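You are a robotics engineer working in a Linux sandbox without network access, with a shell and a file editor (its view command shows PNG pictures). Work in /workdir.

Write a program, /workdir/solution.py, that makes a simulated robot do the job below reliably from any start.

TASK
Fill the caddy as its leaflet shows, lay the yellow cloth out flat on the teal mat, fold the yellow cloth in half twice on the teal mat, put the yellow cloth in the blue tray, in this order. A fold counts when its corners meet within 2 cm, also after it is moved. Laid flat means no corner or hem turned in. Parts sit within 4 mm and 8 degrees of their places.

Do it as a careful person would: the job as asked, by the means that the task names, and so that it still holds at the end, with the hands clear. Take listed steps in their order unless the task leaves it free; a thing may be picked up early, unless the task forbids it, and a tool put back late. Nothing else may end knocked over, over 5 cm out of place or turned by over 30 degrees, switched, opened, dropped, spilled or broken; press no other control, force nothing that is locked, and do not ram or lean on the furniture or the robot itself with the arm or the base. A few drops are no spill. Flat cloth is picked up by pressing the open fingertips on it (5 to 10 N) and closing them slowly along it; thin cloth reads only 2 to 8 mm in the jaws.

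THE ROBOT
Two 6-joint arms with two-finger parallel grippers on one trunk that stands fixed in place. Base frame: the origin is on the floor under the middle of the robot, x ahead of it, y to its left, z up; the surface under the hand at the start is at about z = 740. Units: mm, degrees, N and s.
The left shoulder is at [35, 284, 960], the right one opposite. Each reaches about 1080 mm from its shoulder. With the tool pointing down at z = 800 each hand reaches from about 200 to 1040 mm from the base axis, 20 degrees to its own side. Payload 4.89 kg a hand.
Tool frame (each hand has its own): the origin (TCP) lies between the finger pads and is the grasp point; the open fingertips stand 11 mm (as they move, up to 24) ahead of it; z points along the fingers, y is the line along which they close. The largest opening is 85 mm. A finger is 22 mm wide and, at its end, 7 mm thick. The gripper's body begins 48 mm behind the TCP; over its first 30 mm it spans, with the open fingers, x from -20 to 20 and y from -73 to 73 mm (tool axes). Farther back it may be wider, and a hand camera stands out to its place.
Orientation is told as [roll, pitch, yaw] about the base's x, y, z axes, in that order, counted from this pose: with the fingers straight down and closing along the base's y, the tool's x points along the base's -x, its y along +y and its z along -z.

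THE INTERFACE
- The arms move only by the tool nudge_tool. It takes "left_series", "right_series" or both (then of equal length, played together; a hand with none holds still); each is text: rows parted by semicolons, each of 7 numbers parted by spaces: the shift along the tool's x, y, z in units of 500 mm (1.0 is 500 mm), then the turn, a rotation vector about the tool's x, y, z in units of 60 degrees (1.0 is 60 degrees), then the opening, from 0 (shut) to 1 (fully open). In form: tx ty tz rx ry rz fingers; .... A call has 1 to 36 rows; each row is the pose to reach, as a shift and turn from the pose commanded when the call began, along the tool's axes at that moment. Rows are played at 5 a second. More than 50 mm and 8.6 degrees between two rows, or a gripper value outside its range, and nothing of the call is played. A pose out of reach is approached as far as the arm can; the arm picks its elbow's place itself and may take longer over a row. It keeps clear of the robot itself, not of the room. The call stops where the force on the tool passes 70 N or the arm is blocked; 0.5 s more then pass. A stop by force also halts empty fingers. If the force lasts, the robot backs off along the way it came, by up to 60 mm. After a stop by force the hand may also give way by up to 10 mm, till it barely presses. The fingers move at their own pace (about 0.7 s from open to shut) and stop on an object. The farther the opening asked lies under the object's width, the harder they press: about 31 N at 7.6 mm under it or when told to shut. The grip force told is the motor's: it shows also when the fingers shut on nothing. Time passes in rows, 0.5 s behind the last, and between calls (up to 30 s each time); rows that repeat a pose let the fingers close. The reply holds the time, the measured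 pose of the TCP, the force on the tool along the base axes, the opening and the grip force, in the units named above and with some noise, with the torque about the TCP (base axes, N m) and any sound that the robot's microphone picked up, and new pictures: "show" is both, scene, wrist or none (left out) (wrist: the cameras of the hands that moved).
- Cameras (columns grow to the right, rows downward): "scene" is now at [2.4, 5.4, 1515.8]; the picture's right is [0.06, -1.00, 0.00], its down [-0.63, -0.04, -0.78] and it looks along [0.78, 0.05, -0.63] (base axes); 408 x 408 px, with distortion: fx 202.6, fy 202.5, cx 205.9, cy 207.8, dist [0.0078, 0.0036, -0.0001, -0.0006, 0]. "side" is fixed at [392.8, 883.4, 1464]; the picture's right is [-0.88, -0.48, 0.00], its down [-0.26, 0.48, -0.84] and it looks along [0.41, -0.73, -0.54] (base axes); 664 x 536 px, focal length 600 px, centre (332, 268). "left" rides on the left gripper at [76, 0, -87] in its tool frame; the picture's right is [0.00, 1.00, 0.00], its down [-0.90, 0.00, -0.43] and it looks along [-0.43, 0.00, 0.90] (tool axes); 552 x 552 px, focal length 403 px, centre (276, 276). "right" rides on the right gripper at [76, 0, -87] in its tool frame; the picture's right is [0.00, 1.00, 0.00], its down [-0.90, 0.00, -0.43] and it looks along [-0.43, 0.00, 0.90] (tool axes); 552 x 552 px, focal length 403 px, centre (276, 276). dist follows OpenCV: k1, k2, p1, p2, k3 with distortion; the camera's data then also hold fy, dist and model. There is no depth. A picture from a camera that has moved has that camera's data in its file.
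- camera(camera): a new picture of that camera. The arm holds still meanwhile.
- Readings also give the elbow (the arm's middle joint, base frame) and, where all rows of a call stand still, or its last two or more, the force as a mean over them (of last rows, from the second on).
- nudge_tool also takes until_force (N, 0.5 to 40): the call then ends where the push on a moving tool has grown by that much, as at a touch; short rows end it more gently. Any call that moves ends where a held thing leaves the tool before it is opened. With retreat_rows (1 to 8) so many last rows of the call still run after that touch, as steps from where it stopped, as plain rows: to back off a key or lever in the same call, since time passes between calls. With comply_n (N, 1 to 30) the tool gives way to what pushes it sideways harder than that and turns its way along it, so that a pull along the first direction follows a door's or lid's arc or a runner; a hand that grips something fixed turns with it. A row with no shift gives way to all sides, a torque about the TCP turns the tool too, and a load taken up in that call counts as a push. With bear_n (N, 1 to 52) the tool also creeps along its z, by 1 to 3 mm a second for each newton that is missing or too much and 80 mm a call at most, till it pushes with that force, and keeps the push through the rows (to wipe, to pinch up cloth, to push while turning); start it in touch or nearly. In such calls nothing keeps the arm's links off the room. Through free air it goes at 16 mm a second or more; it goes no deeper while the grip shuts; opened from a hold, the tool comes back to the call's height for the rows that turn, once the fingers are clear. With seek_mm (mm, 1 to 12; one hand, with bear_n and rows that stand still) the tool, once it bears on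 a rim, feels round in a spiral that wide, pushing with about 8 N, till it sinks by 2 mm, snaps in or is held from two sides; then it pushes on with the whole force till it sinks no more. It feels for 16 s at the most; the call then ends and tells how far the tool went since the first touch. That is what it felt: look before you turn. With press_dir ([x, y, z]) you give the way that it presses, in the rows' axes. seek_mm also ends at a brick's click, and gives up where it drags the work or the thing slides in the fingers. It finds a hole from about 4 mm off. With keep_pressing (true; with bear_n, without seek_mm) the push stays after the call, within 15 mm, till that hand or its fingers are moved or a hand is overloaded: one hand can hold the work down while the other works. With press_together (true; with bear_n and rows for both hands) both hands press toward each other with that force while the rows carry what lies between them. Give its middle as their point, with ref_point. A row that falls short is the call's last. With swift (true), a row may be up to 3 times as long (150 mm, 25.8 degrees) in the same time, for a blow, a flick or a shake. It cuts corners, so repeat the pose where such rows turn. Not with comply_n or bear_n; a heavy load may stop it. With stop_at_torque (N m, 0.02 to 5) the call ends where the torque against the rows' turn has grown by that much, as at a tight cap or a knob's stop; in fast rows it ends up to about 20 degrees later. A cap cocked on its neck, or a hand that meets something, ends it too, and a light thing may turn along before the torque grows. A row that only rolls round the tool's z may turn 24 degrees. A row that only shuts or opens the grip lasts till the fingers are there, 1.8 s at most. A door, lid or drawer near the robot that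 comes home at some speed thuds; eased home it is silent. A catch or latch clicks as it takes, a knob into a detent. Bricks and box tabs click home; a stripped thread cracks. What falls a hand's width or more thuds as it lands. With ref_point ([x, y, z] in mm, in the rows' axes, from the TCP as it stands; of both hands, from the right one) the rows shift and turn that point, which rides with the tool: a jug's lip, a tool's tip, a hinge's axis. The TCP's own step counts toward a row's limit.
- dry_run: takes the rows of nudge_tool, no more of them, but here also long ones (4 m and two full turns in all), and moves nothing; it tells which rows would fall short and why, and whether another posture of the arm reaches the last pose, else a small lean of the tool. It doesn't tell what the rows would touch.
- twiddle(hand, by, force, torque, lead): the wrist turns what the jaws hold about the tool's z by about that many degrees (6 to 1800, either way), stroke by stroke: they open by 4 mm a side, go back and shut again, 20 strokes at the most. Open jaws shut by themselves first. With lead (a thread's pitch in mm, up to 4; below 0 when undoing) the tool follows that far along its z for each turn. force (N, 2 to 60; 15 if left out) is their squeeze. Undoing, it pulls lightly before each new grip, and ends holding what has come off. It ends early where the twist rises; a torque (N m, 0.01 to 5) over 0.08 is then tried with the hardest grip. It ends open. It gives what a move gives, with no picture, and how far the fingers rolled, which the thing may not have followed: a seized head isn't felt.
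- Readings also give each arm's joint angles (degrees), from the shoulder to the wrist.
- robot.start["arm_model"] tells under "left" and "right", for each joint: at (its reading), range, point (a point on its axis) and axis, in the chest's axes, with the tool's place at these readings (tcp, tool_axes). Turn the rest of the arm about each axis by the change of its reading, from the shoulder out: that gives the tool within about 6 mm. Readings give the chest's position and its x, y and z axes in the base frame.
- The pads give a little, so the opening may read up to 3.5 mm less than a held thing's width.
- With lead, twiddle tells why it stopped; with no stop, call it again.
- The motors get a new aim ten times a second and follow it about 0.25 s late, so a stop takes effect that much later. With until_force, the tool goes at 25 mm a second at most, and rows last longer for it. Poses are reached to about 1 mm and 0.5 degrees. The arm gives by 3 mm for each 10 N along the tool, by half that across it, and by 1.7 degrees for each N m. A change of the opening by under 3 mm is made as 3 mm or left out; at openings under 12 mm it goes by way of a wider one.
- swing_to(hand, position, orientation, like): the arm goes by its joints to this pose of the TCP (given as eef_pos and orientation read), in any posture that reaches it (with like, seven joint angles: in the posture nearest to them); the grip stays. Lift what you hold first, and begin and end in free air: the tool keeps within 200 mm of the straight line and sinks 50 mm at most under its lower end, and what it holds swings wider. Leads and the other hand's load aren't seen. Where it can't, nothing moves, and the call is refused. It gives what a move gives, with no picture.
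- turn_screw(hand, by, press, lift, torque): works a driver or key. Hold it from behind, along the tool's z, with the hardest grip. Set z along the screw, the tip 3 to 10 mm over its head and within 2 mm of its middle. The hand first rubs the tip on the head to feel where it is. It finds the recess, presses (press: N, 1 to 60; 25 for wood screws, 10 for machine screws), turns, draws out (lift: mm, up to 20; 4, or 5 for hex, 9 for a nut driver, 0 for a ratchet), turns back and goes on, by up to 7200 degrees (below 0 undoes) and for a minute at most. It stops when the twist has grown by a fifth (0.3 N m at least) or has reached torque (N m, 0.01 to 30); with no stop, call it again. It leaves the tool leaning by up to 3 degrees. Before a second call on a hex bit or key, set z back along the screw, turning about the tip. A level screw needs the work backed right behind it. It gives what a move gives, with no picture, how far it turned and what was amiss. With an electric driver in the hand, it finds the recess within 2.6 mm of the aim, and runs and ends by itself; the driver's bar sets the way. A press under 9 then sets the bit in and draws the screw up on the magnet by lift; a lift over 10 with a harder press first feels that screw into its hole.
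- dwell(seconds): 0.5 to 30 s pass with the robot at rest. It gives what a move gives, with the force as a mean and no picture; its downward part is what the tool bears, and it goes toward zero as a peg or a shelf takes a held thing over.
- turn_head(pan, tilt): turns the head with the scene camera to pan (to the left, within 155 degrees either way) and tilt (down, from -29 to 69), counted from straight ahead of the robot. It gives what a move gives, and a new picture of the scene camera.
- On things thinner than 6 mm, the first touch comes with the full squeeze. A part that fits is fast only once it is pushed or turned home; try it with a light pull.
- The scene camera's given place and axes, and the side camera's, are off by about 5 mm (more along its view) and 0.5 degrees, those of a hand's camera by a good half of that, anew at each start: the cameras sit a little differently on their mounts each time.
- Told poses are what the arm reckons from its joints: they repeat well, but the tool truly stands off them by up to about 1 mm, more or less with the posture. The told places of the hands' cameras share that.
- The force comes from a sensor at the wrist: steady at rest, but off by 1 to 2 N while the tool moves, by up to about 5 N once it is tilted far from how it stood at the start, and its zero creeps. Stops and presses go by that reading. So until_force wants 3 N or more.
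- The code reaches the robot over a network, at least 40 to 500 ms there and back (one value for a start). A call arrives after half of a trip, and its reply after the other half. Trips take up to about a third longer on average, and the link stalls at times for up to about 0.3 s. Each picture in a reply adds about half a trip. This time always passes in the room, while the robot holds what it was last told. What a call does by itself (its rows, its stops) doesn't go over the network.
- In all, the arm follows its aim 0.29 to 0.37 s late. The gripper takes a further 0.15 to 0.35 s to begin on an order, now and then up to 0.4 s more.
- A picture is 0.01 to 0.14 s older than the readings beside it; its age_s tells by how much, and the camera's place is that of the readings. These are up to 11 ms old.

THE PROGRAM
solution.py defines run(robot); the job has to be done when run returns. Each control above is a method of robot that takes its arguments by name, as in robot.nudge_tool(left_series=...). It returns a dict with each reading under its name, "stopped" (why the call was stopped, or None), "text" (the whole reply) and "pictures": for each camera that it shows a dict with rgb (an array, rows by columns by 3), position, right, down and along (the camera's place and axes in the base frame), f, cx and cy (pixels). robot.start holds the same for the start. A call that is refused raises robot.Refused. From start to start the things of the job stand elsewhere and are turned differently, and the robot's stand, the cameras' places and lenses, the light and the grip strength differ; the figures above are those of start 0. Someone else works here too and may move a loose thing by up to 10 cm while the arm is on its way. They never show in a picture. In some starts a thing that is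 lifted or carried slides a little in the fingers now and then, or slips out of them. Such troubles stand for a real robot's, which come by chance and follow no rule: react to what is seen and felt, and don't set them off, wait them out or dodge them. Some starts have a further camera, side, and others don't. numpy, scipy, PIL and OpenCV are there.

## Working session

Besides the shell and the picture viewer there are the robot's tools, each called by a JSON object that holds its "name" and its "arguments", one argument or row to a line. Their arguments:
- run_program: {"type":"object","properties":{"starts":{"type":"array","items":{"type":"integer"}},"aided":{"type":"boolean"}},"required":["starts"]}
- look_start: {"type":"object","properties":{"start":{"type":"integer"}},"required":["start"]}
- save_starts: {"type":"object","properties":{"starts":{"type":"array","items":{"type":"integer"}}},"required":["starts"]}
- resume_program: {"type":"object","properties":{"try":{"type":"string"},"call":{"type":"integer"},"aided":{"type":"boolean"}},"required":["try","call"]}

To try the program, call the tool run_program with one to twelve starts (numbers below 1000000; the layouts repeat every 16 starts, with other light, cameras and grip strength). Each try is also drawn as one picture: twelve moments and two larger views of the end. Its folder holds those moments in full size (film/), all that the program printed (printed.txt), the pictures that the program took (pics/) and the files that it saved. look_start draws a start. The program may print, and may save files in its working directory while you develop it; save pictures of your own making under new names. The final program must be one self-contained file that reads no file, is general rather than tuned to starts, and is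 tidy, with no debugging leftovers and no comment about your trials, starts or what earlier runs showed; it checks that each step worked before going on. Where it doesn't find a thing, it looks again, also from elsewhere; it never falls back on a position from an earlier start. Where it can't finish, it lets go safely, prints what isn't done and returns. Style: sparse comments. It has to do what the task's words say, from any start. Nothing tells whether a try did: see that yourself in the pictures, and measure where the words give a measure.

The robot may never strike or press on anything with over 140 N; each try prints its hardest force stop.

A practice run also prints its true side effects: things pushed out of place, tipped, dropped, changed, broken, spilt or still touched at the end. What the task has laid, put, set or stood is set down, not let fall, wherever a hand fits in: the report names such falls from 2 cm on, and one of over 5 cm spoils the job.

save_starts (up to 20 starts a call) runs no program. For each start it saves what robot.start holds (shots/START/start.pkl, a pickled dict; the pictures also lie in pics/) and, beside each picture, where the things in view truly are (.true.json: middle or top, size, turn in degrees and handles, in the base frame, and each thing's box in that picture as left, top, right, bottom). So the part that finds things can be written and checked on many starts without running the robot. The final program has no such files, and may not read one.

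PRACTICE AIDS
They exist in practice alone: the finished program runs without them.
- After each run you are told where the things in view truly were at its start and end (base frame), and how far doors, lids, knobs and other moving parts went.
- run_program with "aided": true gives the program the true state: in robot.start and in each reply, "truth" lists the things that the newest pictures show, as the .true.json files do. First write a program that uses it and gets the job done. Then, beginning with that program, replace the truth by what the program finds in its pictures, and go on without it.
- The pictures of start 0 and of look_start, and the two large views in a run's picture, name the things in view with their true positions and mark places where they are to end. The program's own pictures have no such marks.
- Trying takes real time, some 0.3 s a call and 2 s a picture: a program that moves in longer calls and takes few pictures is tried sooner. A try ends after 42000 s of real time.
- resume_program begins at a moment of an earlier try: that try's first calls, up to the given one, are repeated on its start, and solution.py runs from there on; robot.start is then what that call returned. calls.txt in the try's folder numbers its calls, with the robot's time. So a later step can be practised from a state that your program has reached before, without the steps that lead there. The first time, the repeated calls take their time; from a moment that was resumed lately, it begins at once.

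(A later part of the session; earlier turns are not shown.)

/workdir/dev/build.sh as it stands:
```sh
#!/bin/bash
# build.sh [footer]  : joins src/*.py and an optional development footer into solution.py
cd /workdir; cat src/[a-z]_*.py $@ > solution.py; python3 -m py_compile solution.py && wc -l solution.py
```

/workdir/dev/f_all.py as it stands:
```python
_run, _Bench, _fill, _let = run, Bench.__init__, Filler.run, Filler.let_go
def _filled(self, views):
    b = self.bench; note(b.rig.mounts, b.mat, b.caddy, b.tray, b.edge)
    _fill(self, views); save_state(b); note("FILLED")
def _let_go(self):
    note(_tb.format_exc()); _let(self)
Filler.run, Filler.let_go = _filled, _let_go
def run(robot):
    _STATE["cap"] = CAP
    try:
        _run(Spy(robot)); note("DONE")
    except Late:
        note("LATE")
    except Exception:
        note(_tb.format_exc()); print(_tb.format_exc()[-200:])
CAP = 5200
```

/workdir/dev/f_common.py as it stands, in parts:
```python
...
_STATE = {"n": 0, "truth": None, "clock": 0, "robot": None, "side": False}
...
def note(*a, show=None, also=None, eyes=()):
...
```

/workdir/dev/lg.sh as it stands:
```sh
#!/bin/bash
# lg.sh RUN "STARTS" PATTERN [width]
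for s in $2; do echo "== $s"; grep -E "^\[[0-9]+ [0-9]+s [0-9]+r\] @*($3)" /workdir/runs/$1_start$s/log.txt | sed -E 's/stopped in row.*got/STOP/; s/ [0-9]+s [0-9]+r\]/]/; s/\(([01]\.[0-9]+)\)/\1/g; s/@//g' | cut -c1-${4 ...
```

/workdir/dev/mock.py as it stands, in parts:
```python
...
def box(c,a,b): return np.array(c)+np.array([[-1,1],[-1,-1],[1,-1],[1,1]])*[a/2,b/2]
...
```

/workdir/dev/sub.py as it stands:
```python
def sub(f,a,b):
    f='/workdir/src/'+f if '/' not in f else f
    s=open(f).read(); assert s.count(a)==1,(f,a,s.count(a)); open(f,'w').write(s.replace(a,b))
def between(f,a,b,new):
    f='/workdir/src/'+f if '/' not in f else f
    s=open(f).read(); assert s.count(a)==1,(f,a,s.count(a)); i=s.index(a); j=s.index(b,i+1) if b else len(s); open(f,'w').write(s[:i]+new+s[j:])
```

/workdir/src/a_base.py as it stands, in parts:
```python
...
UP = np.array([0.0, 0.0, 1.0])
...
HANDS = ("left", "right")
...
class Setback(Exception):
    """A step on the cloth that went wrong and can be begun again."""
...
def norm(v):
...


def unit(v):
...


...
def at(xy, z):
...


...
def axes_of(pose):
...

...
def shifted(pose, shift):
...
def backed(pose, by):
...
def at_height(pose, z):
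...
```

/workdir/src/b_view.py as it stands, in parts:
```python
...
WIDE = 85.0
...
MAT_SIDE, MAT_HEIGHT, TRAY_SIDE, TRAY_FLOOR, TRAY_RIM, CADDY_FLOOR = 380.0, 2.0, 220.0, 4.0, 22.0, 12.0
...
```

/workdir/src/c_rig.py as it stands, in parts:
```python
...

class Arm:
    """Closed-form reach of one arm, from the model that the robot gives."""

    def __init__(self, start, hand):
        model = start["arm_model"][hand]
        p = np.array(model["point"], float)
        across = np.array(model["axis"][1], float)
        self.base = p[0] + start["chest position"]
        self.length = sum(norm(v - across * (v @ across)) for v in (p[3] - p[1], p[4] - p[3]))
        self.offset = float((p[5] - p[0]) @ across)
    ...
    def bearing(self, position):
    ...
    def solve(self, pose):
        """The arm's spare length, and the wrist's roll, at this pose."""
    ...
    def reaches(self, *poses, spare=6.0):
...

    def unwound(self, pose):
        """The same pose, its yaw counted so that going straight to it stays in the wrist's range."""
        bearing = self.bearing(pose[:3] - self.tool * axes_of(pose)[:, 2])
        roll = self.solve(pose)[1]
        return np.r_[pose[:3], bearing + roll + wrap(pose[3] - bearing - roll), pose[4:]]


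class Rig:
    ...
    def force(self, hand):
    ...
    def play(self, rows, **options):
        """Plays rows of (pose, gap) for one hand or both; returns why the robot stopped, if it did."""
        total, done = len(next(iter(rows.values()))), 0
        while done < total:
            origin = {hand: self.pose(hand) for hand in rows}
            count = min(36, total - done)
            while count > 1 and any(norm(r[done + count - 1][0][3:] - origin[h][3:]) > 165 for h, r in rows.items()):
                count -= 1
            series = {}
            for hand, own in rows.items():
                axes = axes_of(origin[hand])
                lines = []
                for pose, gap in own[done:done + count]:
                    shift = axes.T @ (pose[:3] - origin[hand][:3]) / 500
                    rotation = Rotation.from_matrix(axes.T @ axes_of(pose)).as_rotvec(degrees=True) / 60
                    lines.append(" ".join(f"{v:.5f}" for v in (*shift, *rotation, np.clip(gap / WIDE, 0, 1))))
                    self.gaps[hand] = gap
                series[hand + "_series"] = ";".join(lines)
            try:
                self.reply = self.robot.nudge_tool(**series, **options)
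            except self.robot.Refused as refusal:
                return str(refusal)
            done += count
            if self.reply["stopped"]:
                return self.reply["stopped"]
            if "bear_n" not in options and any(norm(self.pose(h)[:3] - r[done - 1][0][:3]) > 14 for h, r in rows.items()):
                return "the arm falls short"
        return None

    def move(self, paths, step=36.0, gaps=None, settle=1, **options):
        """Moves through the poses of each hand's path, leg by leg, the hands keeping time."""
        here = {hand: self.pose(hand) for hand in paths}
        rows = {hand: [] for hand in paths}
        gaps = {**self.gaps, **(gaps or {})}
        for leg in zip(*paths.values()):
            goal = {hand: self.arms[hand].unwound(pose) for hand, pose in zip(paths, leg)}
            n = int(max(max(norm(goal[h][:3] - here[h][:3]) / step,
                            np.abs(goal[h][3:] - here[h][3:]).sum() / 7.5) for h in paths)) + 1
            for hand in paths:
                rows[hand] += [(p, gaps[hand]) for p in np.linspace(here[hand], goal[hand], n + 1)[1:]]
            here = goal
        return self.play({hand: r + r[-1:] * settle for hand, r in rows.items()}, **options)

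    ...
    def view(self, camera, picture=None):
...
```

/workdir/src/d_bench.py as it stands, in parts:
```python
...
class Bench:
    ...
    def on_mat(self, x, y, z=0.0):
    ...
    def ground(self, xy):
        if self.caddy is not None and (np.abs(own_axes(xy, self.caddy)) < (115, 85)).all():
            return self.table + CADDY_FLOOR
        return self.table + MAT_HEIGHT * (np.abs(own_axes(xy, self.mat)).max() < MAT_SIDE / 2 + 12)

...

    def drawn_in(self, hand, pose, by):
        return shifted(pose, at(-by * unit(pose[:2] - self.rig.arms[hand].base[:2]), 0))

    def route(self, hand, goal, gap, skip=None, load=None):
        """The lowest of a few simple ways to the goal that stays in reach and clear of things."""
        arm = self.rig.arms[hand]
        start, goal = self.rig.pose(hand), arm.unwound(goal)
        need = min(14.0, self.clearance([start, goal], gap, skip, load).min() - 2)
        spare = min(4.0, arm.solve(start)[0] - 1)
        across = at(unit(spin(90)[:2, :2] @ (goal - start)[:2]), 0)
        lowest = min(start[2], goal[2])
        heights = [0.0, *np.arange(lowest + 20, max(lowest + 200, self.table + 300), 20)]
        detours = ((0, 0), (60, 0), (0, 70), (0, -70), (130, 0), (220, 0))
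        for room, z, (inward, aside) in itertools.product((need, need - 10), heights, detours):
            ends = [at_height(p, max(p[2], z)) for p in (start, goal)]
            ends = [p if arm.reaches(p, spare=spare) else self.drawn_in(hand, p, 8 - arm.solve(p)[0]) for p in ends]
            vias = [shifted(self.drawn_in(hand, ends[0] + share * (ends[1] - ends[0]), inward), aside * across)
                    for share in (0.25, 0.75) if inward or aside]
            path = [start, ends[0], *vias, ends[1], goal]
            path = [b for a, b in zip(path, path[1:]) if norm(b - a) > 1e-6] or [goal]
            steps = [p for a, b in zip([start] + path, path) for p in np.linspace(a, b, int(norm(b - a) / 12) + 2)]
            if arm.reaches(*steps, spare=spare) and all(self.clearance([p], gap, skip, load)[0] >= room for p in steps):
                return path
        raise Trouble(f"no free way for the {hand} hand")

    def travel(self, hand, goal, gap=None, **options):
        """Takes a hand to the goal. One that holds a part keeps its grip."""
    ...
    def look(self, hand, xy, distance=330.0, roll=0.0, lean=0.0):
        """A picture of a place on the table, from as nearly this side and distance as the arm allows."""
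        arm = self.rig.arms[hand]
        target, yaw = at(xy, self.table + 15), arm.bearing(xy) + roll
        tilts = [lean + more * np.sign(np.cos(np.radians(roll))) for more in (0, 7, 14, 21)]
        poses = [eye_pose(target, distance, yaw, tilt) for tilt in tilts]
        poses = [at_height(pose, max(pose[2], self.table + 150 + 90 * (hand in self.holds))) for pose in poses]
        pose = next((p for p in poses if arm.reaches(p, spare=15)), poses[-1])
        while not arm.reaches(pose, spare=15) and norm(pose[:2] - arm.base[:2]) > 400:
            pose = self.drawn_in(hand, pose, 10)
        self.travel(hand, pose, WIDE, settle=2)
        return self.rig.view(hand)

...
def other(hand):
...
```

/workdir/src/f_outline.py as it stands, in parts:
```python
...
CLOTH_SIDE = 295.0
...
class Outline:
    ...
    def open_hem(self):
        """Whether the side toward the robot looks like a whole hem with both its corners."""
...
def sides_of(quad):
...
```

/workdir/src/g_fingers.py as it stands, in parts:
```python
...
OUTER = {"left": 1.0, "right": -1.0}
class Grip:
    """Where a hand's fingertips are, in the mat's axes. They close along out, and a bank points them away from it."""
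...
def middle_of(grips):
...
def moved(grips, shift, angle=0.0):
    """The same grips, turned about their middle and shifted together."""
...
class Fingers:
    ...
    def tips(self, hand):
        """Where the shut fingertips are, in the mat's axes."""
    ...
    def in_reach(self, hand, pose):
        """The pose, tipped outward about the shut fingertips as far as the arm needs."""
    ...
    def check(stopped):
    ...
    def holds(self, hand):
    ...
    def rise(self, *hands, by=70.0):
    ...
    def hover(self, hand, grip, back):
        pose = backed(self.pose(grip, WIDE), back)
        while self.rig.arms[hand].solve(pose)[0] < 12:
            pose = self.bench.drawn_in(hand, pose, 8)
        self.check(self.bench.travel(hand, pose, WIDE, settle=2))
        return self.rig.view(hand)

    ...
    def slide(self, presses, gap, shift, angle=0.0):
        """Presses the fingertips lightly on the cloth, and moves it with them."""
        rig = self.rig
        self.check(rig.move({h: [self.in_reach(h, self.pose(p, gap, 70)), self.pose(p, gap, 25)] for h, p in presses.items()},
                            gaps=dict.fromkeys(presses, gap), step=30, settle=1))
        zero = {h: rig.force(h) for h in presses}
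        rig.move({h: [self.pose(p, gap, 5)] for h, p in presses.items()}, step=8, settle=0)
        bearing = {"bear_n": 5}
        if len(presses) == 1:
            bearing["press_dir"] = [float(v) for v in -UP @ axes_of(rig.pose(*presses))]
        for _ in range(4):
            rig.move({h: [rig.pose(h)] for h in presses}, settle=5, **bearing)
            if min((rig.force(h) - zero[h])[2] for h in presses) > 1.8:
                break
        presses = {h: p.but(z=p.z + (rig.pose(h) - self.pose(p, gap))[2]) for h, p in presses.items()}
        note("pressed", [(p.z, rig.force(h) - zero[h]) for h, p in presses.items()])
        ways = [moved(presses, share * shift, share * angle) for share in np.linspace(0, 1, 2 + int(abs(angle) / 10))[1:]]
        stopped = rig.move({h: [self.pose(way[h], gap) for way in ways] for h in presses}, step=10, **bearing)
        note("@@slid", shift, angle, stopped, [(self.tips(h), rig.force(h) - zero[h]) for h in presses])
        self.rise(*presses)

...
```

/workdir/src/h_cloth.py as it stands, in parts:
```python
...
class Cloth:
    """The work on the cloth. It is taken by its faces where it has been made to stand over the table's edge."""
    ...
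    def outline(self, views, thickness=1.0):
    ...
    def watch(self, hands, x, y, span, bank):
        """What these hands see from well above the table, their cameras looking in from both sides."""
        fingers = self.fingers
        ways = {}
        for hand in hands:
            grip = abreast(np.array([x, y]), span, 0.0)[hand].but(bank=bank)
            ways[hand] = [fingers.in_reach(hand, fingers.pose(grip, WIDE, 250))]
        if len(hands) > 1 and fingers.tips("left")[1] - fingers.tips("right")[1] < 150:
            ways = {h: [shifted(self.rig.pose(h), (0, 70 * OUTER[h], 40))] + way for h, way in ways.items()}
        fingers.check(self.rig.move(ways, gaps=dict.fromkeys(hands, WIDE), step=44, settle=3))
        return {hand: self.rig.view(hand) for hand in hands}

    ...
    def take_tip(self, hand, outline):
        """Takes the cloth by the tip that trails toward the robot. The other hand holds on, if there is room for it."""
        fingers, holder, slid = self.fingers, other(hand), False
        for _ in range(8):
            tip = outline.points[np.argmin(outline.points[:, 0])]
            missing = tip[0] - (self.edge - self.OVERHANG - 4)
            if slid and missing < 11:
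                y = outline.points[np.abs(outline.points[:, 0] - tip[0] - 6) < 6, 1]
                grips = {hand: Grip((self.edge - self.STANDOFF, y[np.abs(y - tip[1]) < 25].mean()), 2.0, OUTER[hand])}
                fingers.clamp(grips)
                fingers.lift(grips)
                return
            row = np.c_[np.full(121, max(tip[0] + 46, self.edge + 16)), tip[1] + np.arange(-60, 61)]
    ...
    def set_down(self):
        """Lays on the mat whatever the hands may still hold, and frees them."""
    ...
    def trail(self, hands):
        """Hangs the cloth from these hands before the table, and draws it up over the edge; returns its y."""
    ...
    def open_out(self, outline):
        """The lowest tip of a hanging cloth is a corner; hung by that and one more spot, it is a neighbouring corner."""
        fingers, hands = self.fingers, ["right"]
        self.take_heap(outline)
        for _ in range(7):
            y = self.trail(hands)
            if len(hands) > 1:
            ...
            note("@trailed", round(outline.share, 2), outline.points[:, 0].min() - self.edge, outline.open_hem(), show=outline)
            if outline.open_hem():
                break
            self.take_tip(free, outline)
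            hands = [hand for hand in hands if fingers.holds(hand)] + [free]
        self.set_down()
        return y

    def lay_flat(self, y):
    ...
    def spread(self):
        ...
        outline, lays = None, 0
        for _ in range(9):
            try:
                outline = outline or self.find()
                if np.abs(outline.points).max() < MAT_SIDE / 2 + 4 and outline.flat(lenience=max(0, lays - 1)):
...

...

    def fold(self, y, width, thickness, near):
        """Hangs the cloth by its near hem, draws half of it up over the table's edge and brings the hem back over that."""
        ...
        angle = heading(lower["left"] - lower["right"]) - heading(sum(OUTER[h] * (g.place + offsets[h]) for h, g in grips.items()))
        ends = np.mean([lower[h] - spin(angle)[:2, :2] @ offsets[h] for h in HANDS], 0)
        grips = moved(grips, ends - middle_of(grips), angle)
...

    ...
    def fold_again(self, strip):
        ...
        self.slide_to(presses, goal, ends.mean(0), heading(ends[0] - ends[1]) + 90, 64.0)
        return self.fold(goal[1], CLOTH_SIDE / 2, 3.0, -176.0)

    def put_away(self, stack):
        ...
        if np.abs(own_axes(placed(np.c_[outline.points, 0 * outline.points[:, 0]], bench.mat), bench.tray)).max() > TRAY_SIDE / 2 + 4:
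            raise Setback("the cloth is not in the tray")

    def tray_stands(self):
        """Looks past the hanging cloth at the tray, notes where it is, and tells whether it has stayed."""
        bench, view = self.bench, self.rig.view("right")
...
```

```bash
cd /workdir && PYTHONPATH=dev python3 - <<'E'
from sub import *
# rows on the way stay in reach
sub('c_rig.py','''    def unwound(self, pose):''','''    def drawn_in(self, pose, by):
        return shifted(pose, at(-by * unit(pose[:2] - self.base[:2]), 0))

    def within(self, pose, spare):
        """The pose, drawn toward the shoulder till the arm has this much length to spare."""
        while self.solve(pose)[0] < spare and norm(pose[:2] - self.base[:2]) > 400:
            pose = self.drawn_in(pose, max(1.0, spare - self.solve(pose)[0]))
        return pose

    def unwound(self, pose):''')
sub('c_rig.py','''                rows[hand] += [(p, gaps[hand]) for p in np.linspace(here[hand], goal[hand], n + 1)[1:]]
''','''                between = [self.arms[hand].within(p, 4) for p in np.linspace(here[hand], goal[hand], n + 1)[1:-1]]
                rows[hand] += [(p, gaps[hand]) for p in between + [goal[hand]]]
''')
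between('d_bench.py','    def drawn_in(self, hand, pose, by):','    def route(','')
sub('d_bench.py','''            ends = [at_height(p, max(p[2], z)) for p in (start, goal)]
            ends = [p if arm.reaches(p, spare=spare) else self.drawn_in(hand, p, 8 - arm.solve(p)[0]) for p in ends]
            vias = [shifted(self.drawn_in(hand, ends[0] + share * (ends[1] - ends[0]), inward), aside * across)
''','''            ends = [at_height(p, max(p[2], z)) for p in (start, goal)]
            ends = [p if arm.reaches(p, spare=spare) else arm.within(p, 8) for p in ends]
            vias = [shifted(arm.drawn_in(ends[0] + share * (ends[1] - ends[0]), inward), aside * across)
''')
sub('d_bench.py','''        while not arm.reaches(pose, spare=15) and norm(pose[:2] - arm.base[:2]) > 400:
            pose = self.drawn_in(hand, pose, 10)
        self.travel(hand, pose, WIDE, settle=2)
''','''        self.travel(hand, arm.within(pose, 15), WIDE, settle=2)
''')
sub('g_fingers.py','''        pose = backed(self.pose(grip, WIDE), back)
        while self.rig.arms[hand].solve(pose)[0] < 12:
            pose = self.bench.drawn_in(hand, pose, 8)
''','''        pose = self.rig.arms[hand].within(backed(self.pose(grip, WIDE), back), 12)
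''')
sub('c_rig.py','return "the arm falls short"','return SHORT')
sub('c_rig.py','''class Arm:
''','''SHORT = "the arm falls short"


class Arm:
''')
between('h_cloth.py','        fingers = self.fingers\n        ways = {}','        return {hand: self.rig.view(hand)','''        fingers, ways = self.fingers, {}
        for hand in hands:
            side = OUTER[hand]
            own = y + side * span / 2
            if len(hands) == 1:
                own = side * max(side * own, side * fingers.tips(other(hand))[1] + 180)
            ways[hand] = [fingers.in_reach(hand, fingers.pose(Grip((x, own), 0.0, side, bank=bank), WIDE, 250))]
        if len(hands) > 1 and fingers.tips("left")[1] - fingers.tips("right")[1] < 150:
            ways = {h: [shifted(self.rig.pose(h), (0, 70 * OUTER[h], 40))] + way for h, way in ways.items()}
        stopped = self.rig.move(ways, gaps=dict.fromkeys(hands, WIDE), step=44, settle=3)
        fingers.check(stopped != SHORT and stopped)
''')
sub('h_cloth.py','''        for _ in range(7):
            y = self.trail(hands)''','''        for _ in range(8):
            y = self.trail(hands)''')
sub('h_cloth.py','''            if outline.open_hem():
                break
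            self.take_tip(free, outline)
            hands = [hand for hand in hands if fingers.holds(hand)] + [free]
        self.set_down()
        return y
''','''            if outline.open_hem():
                self.set_down()
                return y
            self.take_tip(free, outline)
            hands = [hand for hand in hands if fingers.holds(hand)] + [free]
        raise Setback("the cloth does not open out")
''')
sub('h_cloth.py','for _ in range(9):\n            try:\n                outline = outline or','for _ in range(12):\n            try:\n                outline = outline or')
# the slide follows the step down from the mat
between('g_fingers.py','        bearing = {"bear_n": 5}','        self.rise(*presses)','''        bearing = {"bear_n": 6.5}
        if len(presses) == 1:
            bearing["press_dir"] = [float(v) for v in -UP @ axes_of(rig.pose(*presses))]
        for _ in range(4):
            rig.move({h: [rig.pose(h)] for h in presses}, settle=5, **bearing)
            if min((rig.force(h) - zero[h])[2] for h in presses) > 2.5:
                break
        sunk = {h: (rig.pose(h) - self.pose(p, gap))[2] - self.bench.ground(self.bench.on_mat(*p.place)) for h, p in presses.items()}
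        note("pressed", [(p.z, rig.force(h) - zero[h]) for h, p in presses.items()])
        reach = norm(shift) + np.radians(abs(angle)) * max(norm(p.place - middle_of(presses)) for p in presses.values())
        ways = [moved(presses, share * shift, share * angle) for share in np.linspace(0, 1, 2 + int(max(reach, abs(angle) * 1.3) / 9))[1:]]
        stopped = rig.play({h: [(self.pose(way[h], gap, sunk[h] + self.bench.ground(self.bench.on_mat(*way[h].place))), gap)
                                for way in ways + ways[-1:]] for h in presses}, **bearing)
        note("@@slid", shift, angle, stopped, [(self.tips(h), rig.force(h) - zero[h]) for h in presses])
''')
sub('d_bench.py','< MAT_SIDE / 2 + 12)','< MAT_SIDE / 2 + 9)')
sub('h_cloth.py','    def fold(self, y, width, thickness, near):','    def fold(self, y, width, thickness, near, allowance=(0.0, 0.0)):')
sub('h_cloth.py','@ offsets[h] for h in HANDS], 0)','@ offsets[h] for h in HANDS], 0) + allowance')
sub('h_cloth.py','''        return self.fold(goal[1], CLOTH_SIDE / 2, 3.0, -176.0)''','''        # Two layers reach farther as they settle, and their free corners draw in.
        return self.fold(goal[1], CLOTH_SIDE / 2, 3.0, -176.0, (5.5, -2.5 * OUTER[near]))''')
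sub('h_cloth.py','''            raise Setback("the cloth is not in the tray")
''','''            raise Setback("the cloth is not in the tray")
        if sides_of(outline.box()).max() > CLOTH_SIDE / 2 + 9.5:
            raise Setback("the layers have shifted")
''')
E
grep -n "drawn_in" src/*.py; python3 dev/mock.py 0,6,11 && dev/lg.sh 041 "0 3 4 6 8 9 10 12 14 15 1" 'see ' 100 | grep -B1 -E "see 0\.[245]" | grep -v "see 0.9\|see 1\|^--" | cut -c1-70; dev/lg.sh 039 "2 5 7 10 11 13" 'see 0.[245]|TRAY' 200 | sed -E 's/\[\(.*\| T.*o=//'
```

```text
src/c_rig.py:38:    def drawn_in(self, pose, by):
src/c_rig.py:44:            pose = self.drawn_in(pose, max(1.0, spare - self.solve(pose)[0]))
src/d_bench.py:85:            vias = [shifted(arm.drawn_in(ends[0] + share * (ends[1] - ends[0]), inward), aside * across)
slide [-48.   0.] 0; slide [-64.   0.] 0; slide [-60.   0.] 0; see 90 238; slide [-91.  -0.] 0; see 114 299; slide [-30.  12.] 90; see 139 366; slide [0. 0.] 180; slide [-88.  -0.] 0; 
start 0 0.0 ok 175 470 6
    hands y_flat:271/take_hem:205/slide_hem:171/slide_to:178/slide:125 28
    hands lay_flat:271/take_hem:184/watch_edge:84/watch:78 28
    hands fold_once:345/fold:311/take_hem:184/watch_edge:84/watch:78 34
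    roomright put_away:374/slip_out:199 7
slide [-48.   0.] 0; slide [-64.   0.] 0; slide [-60.   0.] 0; see 89 239; slide [-91.  -0.] 0; see 113 300; slide [-30. -13.] -90; see 138 367; slide [0. 0.] 180; slide [-89.   0.] 0; 
start 6 200.0 ok 174 471 6
    hands y_flat:271/take_hem:205/slide_hem:171/slide_to:178/slide:125 28
    hands lay_flat:271/take_hem:184/watch_edge:84/watch:78 28
    hands fold_once:345/fold:311/take_hem:184/watch_edge:84/watch:78 34
    roomright put_away:374/slip_out:199 7
slide [-48.   0.] 0; slide [-64.   0.] 0; slide [-60.   0.] 0; see 90 240; slide [-91.  -0.] 0; see 114 301; slide [-30.  12.] 90; see 139 369; slide [0. 0.] 180; slide [-88.  -0.] 0; 
start 11 -200.0 ok 175 472 5
    hands y_flat:271/take_hem:205/slide_hem:171/slide_to:178/slide:125 28
    hands lay_flat:271/take_hem:184/watch_edge:84/watch:78 28
    hands fold_once:345/fold:311/take_hem:184/watch_edge:84/watch:78 34
    roomleft fold_again:355/fold:331/sweep:170 6
    roomright put_away:374/slip_out:199 7
[298] see 0.49 True [297.1 147.6] [293 145 296 144] [(89, 2, 1.0), (90
[339] see 0.23 True [150.4 147.2] [136 146 148 146] [(93, 3, 0.9), (82
[338] see 0.49 True [299.5 149.4] [291 143 300 146] [(90, 1, 1.0), (89
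[380] see 0.23 True [151 148.7] [135 146 154 147] [(81, 4, 0.9), (79, 
[316] see 0.49 True [296.5 149.6] [288 145 297 144] [(91, 1, 1.0), (90
[358] see 0.24 True [151.8 147.5] [144 144 152 147] [(91, 3, 1.0), (86
[391] see 0.5 True [298.8 151.1] [290 148 300 148] [(87, 3, 1.0), (90,
[432] see 0.25 True [153.9 151.7] [139 145 156 152] [(91, 3, 1.0), (80
[397] see 0.49 True [299.1 148.3] [293 146 301 146] [(87, 3, 1.0), (87
[438] see 0.24 True [149.6 149 ] [140 146 151 148] [(85, 1, 1.0), (81,
[302] see 0.49 True [297.9 147.5] [293 143 297 145] [(94, 2, 1.0), (91
[343] see 0.24 True [152.2 149 ] [136 147 153 148] [(83, 4, 0.9), (91,
[324] see 0.49 True [298.2 148.6] [293 144 300 144] [(86, 3, 1.0), (90
[365] see 0.24 True [151.8 149.5] [138 148 152 147] [(82, 5, 0.8), (92
[559] see 0.5 True [296.6 150 ] [292 144 296 147] [(94, 1, 1.0), (92, 
[601] see 0.24 True [150.6 147.9] [145 145 153 146] [(88, 3, 1.0), (80
[350] see 0.49 True [299.1 147.8] [292 143 299 144] [(92, 1, 1.0), (89
[392] see 0.24 True [151.8 149 ] [140 147 152 147] [(82, 4, 0.9), (92,
[371] see 0.49 True [297.8 149.1] [291 145 298 148] [(91, 1, 1.0), (90
[413] see 0.25 True [153.3 148.5] [144 141 151 149] [(91, 3, 1.0), (78
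[695] see 0.48 True [297.9 147 ] [291 139 298 144] [(89, 2, 1.0), (91,
[736] see 0.23 True [146.1 146.7] [137 146 146 144] [(84, 3, 1.0), (93
== 2
[330] see 0.51 True [298 148.2] [292 144 298 145] 0.52 d=293,3,296,2,295,294
[373] see 0.25 True [150.6 151.5] [139 147 147 147] 0.26 d=7,3,12,7,5,13
[412] TRAY [146 146.6] | T -30,-409,7 -52,-403,4 -40,-408,7 -39,-388,3 o=0.25 d=23,13,20,23,10,20
== 5
[397] see 0.49 True [288.3 150.3] [278 146 289 143] 0.49 d=5,256,3,264,261,259
[440] see 0.24 True [150.9 144.6] [143 141 150 134] 0.25 d=9,20,2,21,19,21
[479] TRAY [150 153.6] | T -30,-412,6 -33,-398,3 -12,-406,6 -19,-407,8 o=0.27 d=15,23,7,12,19,17
== 7
[424] see 0.51 True [298 150.6] [291 143 299 147] 0.5 d=5,285,5,294,289,290
[467] see 0.25 True [147.9 154.6] [145 145 144 150] 0.27 d=14,6,7,4,9,13
[506] TRAY [148.7 150.5] | T -26,-407,6 -16,-394,6 -14,-399,6 -19,-402,10 o=0.27 d=16,5,7,9,14,9
== 10
[375] see 0.5 True [297.7 151 ] [287 150 298 140] 0.49 d=7,288,7,286,292,282
[418] see 0.25 True [151.6 155.5] [146 145 147 157] 0.27 d=24,32,3,7,9,30
[462] TRAY [142.6 246.1] | T -96,-327,4 -41,-405,4 -12,-390,12 26,-233,0 o=0.28 d=95,33,162,155,105,184
== 11
[375] see 0.51 True [297.3 147.9] [293 143 297 146] 0.51 d=296,2,295,1,295,296
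[418] see 0.25 True [152.3 149.6] [138 147 153 149] 0.26 d=10,1,6,8,10,7
[457] TRAY [151 148] | T -40,-258,5 -20,-262,7 -20,-261,6 -23,-271,5 o=0.26 d=20,1,10,21,20,10
== 13
[310] see 0.51 True [298.2 150.5] [289 147 300 147] 0.52 d=2,293,4,291,292,292
[353] see 0.25 True [150 151.9] [144 146 153 152] 0.25 d=11,4,7,10,15,6
[392] TRAY [147.8 150.2] | T -44,-406,5 -21,-398,5 -20,-405,5 -24,-403,9 o=0.26 d=24,7,6,21,24,7
```

```bash
cd /workdir && PYTHONPATH=dev python3 - <<'E'
from sub import *
sub('d_bench.py','< MAT_SIDE / 2 + 9)','< MAT_SIDE / 2 + 12)')
E
cat > dev/f_twice.py <<'E'
_put = Cloth.put_away
def _put_twice(self, stack):
    _put(self, stack)
    if not _STATE.get("again"):
        _STATE["again"] = True; _STATE["cap"] = _time.time() - _T0 + 3600; raise Setback("AGAIN")
Cloth.put_away = _put_twice
E
dev/build.sh dev/f_common.py dev/f_all.py dev/f_twice.py
```

```text
1989 solution.py
```

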